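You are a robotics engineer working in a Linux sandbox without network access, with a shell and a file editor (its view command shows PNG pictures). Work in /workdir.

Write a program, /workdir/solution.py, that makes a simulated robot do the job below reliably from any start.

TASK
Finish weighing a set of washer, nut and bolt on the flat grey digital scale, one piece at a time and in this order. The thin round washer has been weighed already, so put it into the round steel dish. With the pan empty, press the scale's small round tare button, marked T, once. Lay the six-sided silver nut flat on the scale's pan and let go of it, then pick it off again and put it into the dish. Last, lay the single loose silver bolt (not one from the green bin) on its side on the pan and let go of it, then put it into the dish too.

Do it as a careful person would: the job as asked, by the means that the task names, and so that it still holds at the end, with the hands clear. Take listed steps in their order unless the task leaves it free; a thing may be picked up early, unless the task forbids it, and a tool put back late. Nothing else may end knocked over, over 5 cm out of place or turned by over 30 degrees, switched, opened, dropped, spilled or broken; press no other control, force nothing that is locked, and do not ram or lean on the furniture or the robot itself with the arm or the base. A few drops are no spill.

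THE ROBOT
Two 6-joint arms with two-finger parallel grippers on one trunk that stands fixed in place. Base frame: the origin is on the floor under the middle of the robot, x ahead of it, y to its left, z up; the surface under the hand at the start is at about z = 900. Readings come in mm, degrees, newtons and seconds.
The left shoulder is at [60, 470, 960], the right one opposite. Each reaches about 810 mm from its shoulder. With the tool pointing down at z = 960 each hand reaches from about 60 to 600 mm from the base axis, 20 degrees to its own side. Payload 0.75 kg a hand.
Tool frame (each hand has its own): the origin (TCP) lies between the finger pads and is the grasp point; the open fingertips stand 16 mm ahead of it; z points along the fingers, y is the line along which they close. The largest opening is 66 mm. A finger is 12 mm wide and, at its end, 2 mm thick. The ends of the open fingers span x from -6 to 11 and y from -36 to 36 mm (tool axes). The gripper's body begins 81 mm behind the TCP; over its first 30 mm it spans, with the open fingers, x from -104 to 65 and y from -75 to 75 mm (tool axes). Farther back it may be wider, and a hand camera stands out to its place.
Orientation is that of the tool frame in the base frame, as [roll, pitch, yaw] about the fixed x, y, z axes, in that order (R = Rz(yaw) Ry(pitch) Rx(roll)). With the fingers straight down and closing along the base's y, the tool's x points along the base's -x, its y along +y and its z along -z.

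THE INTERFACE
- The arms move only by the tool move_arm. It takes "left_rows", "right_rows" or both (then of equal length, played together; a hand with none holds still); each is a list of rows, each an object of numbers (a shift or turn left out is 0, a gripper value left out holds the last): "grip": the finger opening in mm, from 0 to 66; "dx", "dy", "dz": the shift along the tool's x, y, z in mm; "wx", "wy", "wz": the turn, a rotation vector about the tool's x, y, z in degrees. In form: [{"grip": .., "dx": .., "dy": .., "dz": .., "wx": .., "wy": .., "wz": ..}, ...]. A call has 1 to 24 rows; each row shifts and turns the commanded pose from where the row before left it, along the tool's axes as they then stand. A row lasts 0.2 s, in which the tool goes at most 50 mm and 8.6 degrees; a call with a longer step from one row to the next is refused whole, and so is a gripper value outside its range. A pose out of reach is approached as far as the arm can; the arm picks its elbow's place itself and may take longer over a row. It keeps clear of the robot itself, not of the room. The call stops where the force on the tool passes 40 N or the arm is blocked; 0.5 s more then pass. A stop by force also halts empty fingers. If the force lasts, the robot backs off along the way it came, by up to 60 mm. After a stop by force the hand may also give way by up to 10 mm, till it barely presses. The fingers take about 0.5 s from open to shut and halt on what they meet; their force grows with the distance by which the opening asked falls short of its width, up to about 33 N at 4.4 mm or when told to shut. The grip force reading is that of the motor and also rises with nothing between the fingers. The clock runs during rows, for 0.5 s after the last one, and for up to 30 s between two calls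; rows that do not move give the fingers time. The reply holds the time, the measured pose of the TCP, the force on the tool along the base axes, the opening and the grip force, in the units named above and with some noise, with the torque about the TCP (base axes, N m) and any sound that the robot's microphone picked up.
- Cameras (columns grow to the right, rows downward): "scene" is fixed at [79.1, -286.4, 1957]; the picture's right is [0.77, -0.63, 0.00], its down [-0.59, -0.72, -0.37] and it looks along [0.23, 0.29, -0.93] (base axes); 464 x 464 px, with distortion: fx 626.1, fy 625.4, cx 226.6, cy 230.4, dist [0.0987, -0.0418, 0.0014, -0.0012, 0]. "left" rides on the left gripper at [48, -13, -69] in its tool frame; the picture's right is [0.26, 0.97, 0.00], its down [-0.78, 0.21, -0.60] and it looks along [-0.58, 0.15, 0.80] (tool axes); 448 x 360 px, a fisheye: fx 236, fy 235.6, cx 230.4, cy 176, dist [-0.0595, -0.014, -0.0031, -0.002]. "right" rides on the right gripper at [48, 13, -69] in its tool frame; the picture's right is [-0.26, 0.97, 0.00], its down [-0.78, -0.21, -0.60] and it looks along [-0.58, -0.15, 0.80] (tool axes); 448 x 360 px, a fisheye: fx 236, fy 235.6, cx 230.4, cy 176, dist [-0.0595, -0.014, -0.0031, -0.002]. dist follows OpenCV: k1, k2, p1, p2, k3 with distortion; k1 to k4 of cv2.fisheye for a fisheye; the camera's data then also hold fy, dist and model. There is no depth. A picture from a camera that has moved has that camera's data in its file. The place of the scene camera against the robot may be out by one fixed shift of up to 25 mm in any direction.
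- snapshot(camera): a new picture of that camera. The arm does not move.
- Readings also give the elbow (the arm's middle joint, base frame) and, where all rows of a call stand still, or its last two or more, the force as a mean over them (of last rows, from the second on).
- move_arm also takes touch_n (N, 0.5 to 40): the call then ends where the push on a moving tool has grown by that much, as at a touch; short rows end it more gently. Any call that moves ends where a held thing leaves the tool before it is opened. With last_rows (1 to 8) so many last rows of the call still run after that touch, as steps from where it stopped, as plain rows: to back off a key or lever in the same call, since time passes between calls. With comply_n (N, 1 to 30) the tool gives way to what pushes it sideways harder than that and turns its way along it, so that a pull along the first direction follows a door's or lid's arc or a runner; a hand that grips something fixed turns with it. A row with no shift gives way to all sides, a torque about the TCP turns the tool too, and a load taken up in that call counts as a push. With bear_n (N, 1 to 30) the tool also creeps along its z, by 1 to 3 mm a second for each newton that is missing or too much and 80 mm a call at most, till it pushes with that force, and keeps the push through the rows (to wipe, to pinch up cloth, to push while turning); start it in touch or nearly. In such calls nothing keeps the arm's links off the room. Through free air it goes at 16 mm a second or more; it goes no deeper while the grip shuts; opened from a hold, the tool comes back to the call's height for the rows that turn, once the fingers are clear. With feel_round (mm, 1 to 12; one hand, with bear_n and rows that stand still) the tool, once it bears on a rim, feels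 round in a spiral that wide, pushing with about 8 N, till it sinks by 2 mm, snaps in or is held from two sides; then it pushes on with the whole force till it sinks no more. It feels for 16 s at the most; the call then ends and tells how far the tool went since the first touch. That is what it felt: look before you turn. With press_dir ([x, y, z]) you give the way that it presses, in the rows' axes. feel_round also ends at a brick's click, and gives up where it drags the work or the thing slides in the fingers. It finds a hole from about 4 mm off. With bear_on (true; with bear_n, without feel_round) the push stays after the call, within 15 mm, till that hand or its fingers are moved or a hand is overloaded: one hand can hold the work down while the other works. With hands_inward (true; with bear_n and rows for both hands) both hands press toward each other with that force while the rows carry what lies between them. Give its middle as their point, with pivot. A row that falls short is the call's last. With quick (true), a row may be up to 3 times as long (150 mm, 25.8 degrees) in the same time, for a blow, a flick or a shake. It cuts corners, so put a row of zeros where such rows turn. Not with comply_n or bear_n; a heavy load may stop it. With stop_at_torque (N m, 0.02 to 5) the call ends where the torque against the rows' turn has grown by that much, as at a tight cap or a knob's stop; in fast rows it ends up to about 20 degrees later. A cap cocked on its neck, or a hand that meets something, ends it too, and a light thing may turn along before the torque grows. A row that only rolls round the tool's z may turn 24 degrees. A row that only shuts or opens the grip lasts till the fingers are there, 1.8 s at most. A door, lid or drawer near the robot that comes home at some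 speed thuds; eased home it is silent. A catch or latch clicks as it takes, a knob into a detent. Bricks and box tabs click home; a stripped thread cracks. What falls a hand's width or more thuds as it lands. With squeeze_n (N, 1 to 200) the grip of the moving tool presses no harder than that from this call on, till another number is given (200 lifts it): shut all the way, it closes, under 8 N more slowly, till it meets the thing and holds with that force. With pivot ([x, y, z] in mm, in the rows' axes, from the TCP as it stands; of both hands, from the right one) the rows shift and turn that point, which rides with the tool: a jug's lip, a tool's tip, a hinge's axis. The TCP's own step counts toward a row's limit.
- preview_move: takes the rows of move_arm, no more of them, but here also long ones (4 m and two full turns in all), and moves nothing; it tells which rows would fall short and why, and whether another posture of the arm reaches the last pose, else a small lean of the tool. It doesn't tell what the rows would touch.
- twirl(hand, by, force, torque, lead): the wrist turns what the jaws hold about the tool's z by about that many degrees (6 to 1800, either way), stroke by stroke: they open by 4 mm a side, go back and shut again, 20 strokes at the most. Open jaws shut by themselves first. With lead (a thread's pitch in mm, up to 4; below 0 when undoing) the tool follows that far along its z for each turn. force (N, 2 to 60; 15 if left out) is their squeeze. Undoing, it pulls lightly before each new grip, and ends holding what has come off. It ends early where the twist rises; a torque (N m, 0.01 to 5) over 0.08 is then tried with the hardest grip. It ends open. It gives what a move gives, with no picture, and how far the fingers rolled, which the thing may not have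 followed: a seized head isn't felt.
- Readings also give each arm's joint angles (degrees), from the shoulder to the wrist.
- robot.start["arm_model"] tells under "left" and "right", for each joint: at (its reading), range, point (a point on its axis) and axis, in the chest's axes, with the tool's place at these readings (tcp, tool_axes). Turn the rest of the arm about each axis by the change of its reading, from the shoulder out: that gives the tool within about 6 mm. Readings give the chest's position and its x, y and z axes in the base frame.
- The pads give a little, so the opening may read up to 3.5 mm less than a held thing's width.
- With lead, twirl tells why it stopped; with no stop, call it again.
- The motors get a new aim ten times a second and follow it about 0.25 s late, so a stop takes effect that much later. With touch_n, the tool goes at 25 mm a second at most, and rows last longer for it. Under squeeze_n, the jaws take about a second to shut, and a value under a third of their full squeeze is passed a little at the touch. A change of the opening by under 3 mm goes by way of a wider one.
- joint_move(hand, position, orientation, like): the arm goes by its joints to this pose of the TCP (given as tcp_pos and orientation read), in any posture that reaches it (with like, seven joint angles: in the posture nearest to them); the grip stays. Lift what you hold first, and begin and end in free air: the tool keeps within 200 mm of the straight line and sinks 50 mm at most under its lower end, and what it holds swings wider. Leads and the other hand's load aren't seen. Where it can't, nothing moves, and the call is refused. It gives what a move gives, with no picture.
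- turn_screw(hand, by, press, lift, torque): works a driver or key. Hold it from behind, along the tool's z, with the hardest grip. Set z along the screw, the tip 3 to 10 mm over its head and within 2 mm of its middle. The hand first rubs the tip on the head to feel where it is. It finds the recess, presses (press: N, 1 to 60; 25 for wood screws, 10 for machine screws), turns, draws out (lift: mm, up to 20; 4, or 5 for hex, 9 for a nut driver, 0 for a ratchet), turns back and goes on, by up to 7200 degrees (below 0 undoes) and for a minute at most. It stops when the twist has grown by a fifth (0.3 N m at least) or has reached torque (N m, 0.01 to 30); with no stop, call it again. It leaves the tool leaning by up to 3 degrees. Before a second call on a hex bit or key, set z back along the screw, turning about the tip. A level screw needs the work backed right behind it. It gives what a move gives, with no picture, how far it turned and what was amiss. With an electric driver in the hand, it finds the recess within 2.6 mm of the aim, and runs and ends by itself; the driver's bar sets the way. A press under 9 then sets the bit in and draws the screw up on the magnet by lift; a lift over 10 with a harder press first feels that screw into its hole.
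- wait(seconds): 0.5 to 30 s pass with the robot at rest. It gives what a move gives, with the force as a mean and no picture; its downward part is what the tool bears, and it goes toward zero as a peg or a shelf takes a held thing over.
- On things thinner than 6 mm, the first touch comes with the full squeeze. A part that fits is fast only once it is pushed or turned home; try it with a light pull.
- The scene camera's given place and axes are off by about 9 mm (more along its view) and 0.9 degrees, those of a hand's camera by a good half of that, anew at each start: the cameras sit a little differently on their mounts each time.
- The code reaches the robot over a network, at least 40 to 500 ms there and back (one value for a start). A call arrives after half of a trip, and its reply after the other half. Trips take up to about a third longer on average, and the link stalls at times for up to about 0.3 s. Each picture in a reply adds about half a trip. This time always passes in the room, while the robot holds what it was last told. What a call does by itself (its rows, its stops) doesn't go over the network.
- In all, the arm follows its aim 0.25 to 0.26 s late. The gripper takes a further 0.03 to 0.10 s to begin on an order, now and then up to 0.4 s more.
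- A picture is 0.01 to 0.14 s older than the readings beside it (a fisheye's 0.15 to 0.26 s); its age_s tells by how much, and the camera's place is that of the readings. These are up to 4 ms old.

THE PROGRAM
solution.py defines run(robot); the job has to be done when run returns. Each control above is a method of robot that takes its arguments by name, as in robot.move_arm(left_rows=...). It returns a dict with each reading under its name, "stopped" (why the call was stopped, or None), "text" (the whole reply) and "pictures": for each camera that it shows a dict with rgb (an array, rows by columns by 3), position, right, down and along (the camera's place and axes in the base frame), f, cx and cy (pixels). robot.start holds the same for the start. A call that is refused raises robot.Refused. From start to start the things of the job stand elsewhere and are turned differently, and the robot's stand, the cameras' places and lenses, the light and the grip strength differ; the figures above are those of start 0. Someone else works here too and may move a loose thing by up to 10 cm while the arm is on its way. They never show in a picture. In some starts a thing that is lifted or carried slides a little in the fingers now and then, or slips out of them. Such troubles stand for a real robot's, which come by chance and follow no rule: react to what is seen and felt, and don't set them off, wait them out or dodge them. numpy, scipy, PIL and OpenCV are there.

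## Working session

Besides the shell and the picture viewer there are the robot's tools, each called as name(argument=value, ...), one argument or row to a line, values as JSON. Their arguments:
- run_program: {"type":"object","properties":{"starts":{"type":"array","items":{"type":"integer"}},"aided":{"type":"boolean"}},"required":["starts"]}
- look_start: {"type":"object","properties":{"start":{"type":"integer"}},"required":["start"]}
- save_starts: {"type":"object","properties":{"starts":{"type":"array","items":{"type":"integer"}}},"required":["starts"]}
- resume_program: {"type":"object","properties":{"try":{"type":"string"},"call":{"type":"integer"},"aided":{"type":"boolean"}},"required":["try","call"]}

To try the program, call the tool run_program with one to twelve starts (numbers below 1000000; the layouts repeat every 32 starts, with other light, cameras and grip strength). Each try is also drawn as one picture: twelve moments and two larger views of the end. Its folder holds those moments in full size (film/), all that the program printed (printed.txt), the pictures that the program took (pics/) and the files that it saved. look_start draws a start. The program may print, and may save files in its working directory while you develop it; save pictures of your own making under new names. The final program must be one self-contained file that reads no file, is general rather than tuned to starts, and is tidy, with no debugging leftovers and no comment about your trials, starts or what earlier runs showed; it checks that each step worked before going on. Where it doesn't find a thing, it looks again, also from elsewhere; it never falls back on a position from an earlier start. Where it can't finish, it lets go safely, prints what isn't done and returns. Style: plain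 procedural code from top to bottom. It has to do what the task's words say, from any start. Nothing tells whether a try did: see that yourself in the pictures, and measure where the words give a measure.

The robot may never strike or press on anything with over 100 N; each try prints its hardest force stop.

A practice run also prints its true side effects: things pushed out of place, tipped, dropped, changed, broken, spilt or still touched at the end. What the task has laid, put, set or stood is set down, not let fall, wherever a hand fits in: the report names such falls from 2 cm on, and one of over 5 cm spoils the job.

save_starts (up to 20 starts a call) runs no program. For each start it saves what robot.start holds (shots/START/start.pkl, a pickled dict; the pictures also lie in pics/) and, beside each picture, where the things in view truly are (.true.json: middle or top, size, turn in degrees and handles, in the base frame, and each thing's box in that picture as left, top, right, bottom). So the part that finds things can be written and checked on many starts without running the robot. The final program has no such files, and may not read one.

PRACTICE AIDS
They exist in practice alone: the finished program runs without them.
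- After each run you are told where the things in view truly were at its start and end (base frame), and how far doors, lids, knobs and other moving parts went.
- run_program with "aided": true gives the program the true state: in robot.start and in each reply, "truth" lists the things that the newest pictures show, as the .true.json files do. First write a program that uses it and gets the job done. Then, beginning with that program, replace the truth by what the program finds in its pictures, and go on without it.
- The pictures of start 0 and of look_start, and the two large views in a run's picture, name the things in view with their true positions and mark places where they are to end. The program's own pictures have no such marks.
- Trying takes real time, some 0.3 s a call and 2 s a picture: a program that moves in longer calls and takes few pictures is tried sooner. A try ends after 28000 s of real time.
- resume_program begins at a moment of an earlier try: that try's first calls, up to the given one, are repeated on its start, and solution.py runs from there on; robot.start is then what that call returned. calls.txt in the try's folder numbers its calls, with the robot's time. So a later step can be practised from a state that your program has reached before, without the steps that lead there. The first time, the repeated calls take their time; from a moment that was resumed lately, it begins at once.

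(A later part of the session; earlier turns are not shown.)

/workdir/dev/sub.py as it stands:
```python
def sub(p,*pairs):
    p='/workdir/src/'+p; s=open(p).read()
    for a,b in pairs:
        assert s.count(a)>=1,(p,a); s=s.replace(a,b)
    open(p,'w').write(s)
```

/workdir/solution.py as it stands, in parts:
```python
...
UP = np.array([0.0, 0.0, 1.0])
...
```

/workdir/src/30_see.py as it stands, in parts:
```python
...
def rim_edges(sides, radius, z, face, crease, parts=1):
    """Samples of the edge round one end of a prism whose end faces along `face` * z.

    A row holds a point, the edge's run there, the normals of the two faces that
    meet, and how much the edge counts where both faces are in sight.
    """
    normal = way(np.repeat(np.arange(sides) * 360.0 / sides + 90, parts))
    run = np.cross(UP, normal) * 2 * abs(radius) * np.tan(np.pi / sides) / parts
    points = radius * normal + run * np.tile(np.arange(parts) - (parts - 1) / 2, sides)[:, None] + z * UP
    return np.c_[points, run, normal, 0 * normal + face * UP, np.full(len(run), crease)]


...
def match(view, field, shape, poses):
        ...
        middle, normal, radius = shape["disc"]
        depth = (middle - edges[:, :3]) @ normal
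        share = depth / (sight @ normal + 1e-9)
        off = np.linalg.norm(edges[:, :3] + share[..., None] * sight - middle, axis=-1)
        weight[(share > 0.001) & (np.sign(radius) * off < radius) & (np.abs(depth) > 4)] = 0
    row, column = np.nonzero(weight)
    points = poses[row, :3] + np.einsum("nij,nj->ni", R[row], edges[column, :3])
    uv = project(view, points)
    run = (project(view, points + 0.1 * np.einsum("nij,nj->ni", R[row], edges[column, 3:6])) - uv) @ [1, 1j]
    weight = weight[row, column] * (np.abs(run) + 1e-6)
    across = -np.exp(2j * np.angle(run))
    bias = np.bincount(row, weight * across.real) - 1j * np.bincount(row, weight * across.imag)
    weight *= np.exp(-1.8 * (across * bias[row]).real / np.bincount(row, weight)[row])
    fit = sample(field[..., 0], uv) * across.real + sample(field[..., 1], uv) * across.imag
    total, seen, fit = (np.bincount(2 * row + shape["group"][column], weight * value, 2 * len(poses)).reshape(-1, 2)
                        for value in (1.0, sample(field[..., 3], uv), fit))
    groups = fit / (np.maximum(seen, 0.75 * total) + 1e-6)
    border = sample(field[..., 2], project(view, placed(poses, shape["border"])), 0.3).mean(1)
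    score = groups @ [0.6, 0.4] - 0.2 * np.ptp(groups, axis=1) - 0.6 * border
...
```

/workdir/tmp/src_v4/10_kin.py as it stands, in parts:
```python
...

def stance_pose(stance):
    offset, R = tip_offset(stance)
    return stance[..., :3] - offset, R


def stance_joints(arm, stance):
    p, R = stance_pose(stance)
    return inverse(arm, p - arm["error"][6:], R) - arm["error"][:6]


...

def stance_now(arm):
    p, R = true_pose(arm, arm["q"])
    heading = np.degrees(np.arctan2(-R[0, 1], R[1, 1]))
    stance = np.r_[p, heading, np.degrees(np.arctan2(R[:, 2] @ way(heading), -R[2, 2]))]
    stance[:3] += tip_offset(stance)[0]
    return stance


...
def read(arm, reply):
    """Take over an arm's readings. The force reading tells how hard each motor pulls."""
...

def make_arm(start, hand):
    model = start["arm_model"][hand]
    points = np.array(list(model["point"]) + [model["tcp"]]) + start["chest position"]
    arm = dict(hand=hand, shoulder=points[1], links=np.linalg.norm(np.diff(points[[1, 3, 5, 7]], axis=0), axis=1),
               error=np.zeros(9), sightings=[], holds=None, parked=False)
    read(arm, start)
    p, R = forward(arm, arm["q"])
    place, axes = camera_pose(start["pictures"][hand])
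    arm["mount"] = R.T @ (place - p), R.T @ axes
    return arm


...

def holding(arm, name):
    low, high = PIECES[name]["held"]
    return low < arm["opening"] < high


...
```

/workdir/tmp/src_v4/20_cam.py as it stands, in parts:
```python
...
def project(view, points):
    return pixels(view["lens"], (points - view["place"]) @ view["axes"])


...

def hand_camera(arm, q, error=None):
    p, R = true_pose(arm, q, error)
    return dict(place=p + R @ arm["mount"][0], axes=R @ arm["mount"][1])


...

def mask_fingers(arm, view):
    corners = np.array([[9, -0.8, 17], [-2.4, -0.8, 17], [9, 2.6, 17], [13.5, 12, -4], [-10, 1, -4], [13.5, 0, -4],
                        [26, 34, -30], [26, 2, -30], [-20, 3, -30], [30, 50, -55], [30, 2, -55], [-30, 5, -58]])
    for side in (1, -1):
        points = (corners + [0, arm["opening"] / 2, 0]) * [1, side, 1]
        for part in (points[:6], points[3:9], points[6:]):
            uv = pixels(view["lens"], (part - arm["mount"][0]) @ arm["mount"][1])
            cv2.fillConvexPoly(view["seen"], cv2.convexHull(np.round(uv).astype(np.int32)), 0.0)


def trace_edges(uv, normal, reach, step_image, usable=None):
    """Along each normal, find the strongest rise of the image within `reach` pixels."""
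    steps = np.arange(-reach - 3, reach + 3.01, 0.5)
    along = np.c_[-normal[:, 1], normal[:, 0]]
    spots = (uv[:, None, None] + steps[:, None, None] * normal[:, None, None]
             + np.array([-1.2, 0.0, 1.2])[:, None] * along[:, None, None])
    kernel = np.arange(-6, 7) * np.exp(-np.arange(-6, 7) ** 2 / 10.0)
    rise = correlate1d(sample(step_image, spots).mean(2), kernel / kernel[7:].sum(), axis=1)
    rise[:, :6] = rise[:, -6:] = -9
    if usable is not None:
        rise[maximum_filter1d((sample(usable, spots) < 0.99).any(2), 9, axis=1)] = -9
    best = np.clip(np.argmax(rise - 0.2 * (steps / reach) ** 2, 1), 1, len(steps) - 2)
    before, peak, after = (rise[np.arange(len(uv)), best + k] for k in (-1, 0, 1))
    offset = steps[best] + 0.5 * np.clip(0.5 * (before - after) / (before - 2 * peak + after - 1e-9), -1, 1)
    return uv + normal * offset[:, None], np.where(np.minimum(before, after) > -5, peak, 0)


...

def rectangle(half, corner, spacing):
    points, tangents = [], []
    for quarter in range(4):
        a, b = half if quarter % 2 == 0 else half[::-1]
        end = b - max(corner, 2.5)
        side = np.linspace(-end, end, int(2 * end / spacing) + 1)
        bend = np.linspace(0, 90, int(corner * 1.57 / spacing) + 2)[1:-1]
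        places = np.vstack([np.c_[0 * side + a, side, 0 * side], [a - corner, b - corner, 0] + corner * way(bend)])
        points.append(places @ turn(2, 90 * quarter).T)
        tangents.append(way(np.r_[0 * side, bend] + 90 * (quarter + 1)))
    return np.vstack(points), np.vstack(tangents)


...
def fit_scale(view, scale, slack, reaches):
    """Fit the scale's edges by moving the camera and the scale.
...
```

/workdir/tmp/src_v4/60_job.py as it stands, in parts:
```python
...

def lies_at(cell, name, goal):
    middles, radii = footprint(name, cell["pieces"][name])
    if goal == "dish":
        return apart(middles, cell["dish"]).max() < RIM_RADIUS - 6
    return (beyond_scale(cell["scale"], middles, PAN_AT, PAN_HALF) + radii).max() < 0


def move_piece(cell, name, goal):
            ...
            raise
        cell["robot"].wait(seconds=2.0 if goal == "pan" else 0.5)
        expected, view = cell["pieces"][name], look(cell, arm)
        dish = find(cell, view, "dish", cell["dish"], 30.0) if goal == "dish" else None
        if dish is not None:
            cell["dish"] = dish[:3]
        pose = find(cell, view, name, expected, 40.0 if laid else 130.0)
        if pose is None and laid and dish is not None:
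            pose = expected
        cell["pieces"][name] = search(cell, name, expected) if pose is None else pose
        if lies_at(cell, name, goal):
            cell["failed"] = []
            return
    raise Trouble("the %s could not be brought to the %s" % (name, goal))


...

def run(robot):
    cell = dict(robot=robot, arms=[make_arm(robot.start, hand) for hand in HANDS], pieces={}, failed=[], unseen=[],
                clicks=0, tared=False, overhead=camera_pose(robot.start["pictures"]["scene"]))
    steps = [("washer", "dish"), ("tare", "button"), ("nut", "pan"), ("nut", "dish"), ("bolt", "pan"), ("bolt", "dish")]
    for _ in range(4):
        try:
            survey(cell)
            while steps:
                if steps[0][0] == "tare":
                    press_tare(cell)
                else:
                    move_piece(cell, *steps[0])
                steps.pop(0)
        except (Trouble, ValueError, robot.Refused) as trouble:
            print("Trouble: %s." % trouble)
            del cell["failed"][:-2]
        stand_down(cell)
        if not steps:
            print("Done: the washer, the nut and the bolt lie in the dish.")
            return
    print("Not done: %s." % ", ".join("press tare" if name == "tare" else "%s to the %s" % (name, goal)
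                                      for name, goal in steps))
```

```bash
cd /workdir; grep -n -A14 "SLIP" runs/025_start240/notes.txt; echo; grep -n -A12 "SLIP" runs/025_start226/notes.txt; cat dev/fr.py
```

```text
53: 245.9 SLIP approach_pan the bolt slipped from the fingers
54- 252.7 look #95 42
55- 252.7 find bolt #95 in move_piece bolt pan d 17.0 [[0.63]]
56- 252.7 plan_transfer bolt pan left [371.1, 22.1, 900.0, 348.2, 15.0] 17
57- 257.3 look #97 120
58- 257.3 find bolt #97 in home_in bolt d 0.2 [[0.74]]
59- 260.9 look #99 0
60- 260.9 find bolt #99 in home_in bolt d 0.7 [[0.38], [0.38]]
61- 271.5 pick_up bolt held 8.3
62- 275.2 look #105 78
63- 287.9 look #111 97
64- 287.9 find bolt #111 in move_piece bolt pan d 1.4 [[0.72]]
65- 287.9 move_piece bolt pan done
66- 287.9 plan_transfer bolt dish left [453.0, 0.8, 918.0, 315.0, 25.0] 28
67- 291.4 look #113 134

57: 250.4 SLIP approach_pan the bolt slipped from the fingers
58- 257.3 look #99 32
59- 257.3 find bolt #99 in move_piece bolt pan d 32.6 [[0.08], [0.42]]
60- 257.3 plan_transfer bolt pan left [458.0, 114.0, 900.0, 285.0, 45.0] 17
61- 263.4 look #101 88
62- 263.4 find bolt #101 in home_in bolt d 6.0 [[0.55]]
63- 267.0 look #103 12
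64- 267.0 find bolt #103 in home_in bolt d 4.6 [[0.43], [0.43, 0.18]]
65- 270.5 look #105 17
66- 270.5 find bolt #105 in home_in bolt d 1.5 [[0.38], [0.38, 0.18]]
67- 282.1 pick_up bolt held 6.5
68- 287.1 look #111 59
69- 301.0 look #117 111
--
79: 329.8 SLIP approach_dish the bolt slipped from the fingers
80- 335.2 look #133 30
81- 335.2 find dish #133 in move_piece bolt dish d 1.7 [[0.84]]
82- 335.2 find bolt #133 in move_piece bolt dish d 11.0 [[0.41], [0.41, 0.29]]
83- 335.2 move_piece bolt dish done
# fr.py run n1,n2,... [scale] : frames with finds drawn
from data import *
run=sys.argv[1];ns=[int(x) for x in sys.argv[2].split(',')];sc=float(sys.argv[3]) if len(sys.argv)>3 else 1.0
ims=[]
for name,r,k in load(run):
    if name=='snapshot' and k['n'] in ns:
        (cam,p),=r['pictures'].items();im=cv2.resize(p['rgb'],None,fx=sc,fy=sc,interpolation=cv2.INTER_CUBIC)
        for n,near,res,hits,c in k.get('finds',[]):
            v=dict(c,lens={x:p[x] for x in ("f","fy","cx","cy","dist","model")})
            P=lambda X:tuple(np.round((project(v,X)+.5)*sc-.5).astype(int))
            cv2.drawMarker(im,P(near[:3]),(255,255,0),cv2.MARKER_CROSS,8)
            for s,q in (hits[-1] if hits else []):
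                cv2.putText(im,'%.2f'%s,P(q[:3]+[0,0,22]),0,0.35,(255,0,255),1);cv2.circle(im,P(q[:3]),2,(255,0,255))
            if res is not None:
                for X in res[:3]+SHAPES[n]['edges'][:,:3]@turn(2,res[3]).T: cv2.circle(im,P(X),0,(255,0,0),-1)
        ims.append(label(im,'%d %s'%(k['n'],k['tag'])))
sheet(ims,'a',int(sys.argv[4]) if len(sys.argv)>4 else 3)
```

```bash
cd /workdir/dev; python3 fr.py 025_start226 99,101,105,117,133 1.0 3
```

```text
(no output)
```

View /workdir/tmp/a.png

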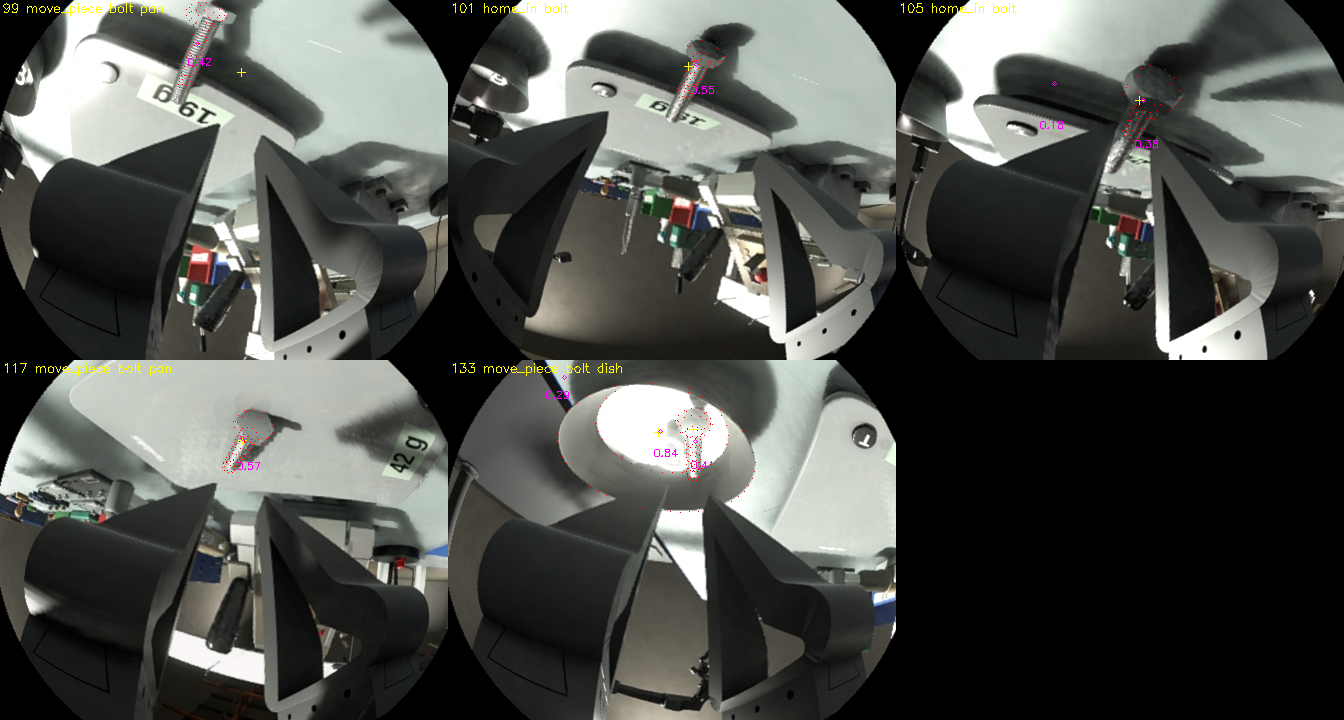

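```bash
cd /workdir; cat src/*.py > tmp/core.py; python3 - <<'EOF'
import ast,re,collections
src=open('/workdir/tmp/core.py').read()
t=ast.parse(src)
names=collections.Counter(n.id for n in ast.walk(t) if isinstance(n,ast.Name) and isinstance(n.ctx,ast.Load))
top=[]
for n in t.body:
    if isinstance(n,(ast.FunctionDef,ast.ClassDef)): top.append(n.name)
    elif isinstance(n,ast.Assign):
        top+= [x.id for tt in n.targets for x in ast.walk(tt) if isinstance(x,ast.Name)]
    elif isinstance(n,(ast.Import,ast.ImportFrom)): top+=[a.asname or a.name for a in n.names]
print('unused top', [x for x in top if not names[x]])
print('dups',[x for x,c in collections.Counter(top).items() if c>1])
for f in ast.walk(t):
    if isinstance(f,ast.FunctionDef):
        st={n.id for n in ast.walk(f) if isinstance(n,ast.Name) and isinstance(n.ctx,ast.Store)}|{a.arg for a in f.args.args}
        ld={n.id for n in ast.walk(f) if isinstance(n,ast.Name) and isinstance(n.ctx,ast.Load)}
        u=st-ld-{'_'}
        sh=st&set(top)
        if u or sh: print(f.name,'unused',u,'shadows',sh)
print('long',[i+1 for i,l in enumerate(src.split('\n')) if len(l)>120])
print('no doc',[f.name for f in t.body if isinstance(f,ast.FunctionDef) and not ast.get_docstring(f)])
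print(re.findall(r'.*(?:print\(|open\(|trial|start \d).*',src))
EOF
```

```text
unused top []
dups []
trace_edges unused set() shadows {'peak'}
rim_edges unused set() shadows {'run'}
match unused set() shadows {'run'}
long []
no doc ['wrap', 'grid', 'stance_pose', 'stance_joints', 'stance_now', 'make_arm', 'holding', 'raised', 'camera_pose', 'project', 'sample', 'blur', 'brush', 'hand_camera', 'mask_fingers', 'rectangle', 'peak', 'ready_arms', 'lies_at', 'run']
['    scale, trials = cell["scale"], []', '        trials.append((score, dict(view, place=place, axes=R @ tilted["axes"])))', '    trials.sort(key=lambda trial: -trial[0])', '    fits = [fit_scale(trial, scale, [15, 4, 0, 0], (12, 8, 4, 2))[2] for _, trial in trials[:3]]', '        trials = poses[best_apart(poses, scores, count, gap * step, 5 * gap * step), None] + stride * nudges', '        fits = match(view, fine, shape, trials.reshape(-1, 4)).reshape(len(trials), -1)', '        poses, scores = trials[np.arange(len(trials)), fits.argmax(1)], fits.max(1)', '            middles, radii = footprint(other, pose)', 'def footprint(name, pose):', '    middles, radii = footprint(name, poses)', '    others = [footprint(other, pose) for other, pose in cell["pieces"].items() if other != name]', '            middles, sizes = footprint(name, pose)', '        middles, radii = footprint(name, poses)', '        middles, radii = footprint(name, poses)', '    middles, radii = footprint(name, cell["pieces"][name])', '            print("While clearing the hands: %s." % trouble)', '            print("Trouble: %s." % trouble)', '            print("Done: the washer, the nut and the bolt lie in the dish.")', '    print("Not done: %s." % ", ".join("press tare" if name == "tare" else "%s to the %s" % (name, goal)']
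```

```bash
cd /workdir/dev; python3 - <<'EOF'
from sub import sub
sub('20_cam.py',
('''    before, peak, after = (rise''','''    before, top, after = (rise'''),
('(before - 2 * peak + after - 1e-9)','(before - 2 * top + after - 1e-9)'),
('> -5, peak, 0)','> -5, top, 0)'),
('scale, trials = cell["scale"], []','scale, guesses = cell["scale"], []'),
('trials.append((score','guesses.append((score'),
('trials.sort(key=lambda trial: -trial[0])','guesses.sort(key=lambda guess: -guess[0])'),
('[fit_scale(trial, scale, [15, 4, 0, 0], (12, 8, 4, 2))[2] for _, trial in trials[:3]]','[fit_scale(guess, scale, [15, 4, 0, 0], (12, 8, 4, 2))[2] for _, guess in guesses[:3]]'),
('''def mask_fingers(arm, view):
''','''def mask_fingers(arm, view):
    """Mark the parts of a hand view that the fingers cover as unseen."""
'''),
('''def rectangle(half, corner, spacing):
''','''def rectangle(half, corner, spacing):
    """The same for a rectangle with rounded corners."""
'''),
('''def hand_camera(arm, q, error=None):
''','''def hand_camera(arm, q, error=None):
    """Where the hand camera really is when the motors read q."""
'''))
sub('30_see.py',
('''    run = np.cross(UP, normal)''','''    span = np.cross(UP, normal)'''),
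('radius * normal + run * np.tile','radius * normal + span * np.tile'),
('np.c_[points, run, normal, 0 * normal + face * UP, np.full(len(run), crease)]','np.c_[points, span, normal, 0 * normal + face * UP, np.full(len(span), crease)]'),
("A row holds a point, the edge's run there,","A row holds a point, the stretch of the edge there,"),
('    run = (project(view, points + 0.1','    span = (project(view, points + 0.1'),
('np.abs(run)','np.abs(span)'),('np.angle(run)','np.angle(span)'),
('        trials = poses[best_apart','        nudged = poses[best_apart'),
('trials.reshape(-1, 4)).reshape(len(trials), -1)','nudged.reshape(-1, 4)).reshape(len(nudged), -1)'),
('trials[np.arange(len(trials)), fits','nudged[np.arange(len(nudged)), fits'))
sub('10_kin.py',
('''def stance_pose(stance):
''','''def stance_pose(stance):
    """The tool's place and axes in a stance."""
'''),
('''def stance_joints(arm, stance):
''','''def stance_joints(arm, stance):
    """What the motors read when the hand really is in a stance."""
'''),
('''def stance_now(arm):
''','''def stance_now(arm):
    """The stance that the hand really is in."""
'''),
('''def make_arm(start, hand):
''','''def make_arm(start, hand):
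    """An arm's geometry, camera mount and state; its errors are learnt later."""
'''),
('''def holding(arm, name):
''','''def holding(arm, name):
    """Whether the opening shows this piece between the fingers."""
'''))
sub('60_job.py',
('''def lies_at(cell, name, goal):
''','''def lies_at(cell, name, goal):
    """Whether a piece lies wholly in the dish, or wholly on the pan."""
'''),
('''            pose = expected
''','''            pose = expected  # It was let go on the floor of the dish, whose glare may hide it.
'''),
('''def run(robot):
''','''def run(robot):
    """Take the steps in order. After trouble, clear the hands, look at the bench anew and go on from that step."""
'''))
EOF
cd ..; dev/build.sh; awk 'length>120' solution.py; grep -n "\brun\b" solution.py; grep -n "trial\|pickle\|open(" solution.py; cp solution.py tmp/solution_final1.py; md5sum solution.py
```

```text
1493 solution.py
764:    Edges that run in the shape's main direction count for less, so that a straight line doesn't pass for it.
1471:def run(robot):
8247ff594b9db7d8def08521ce0dd22a  solution.py
```

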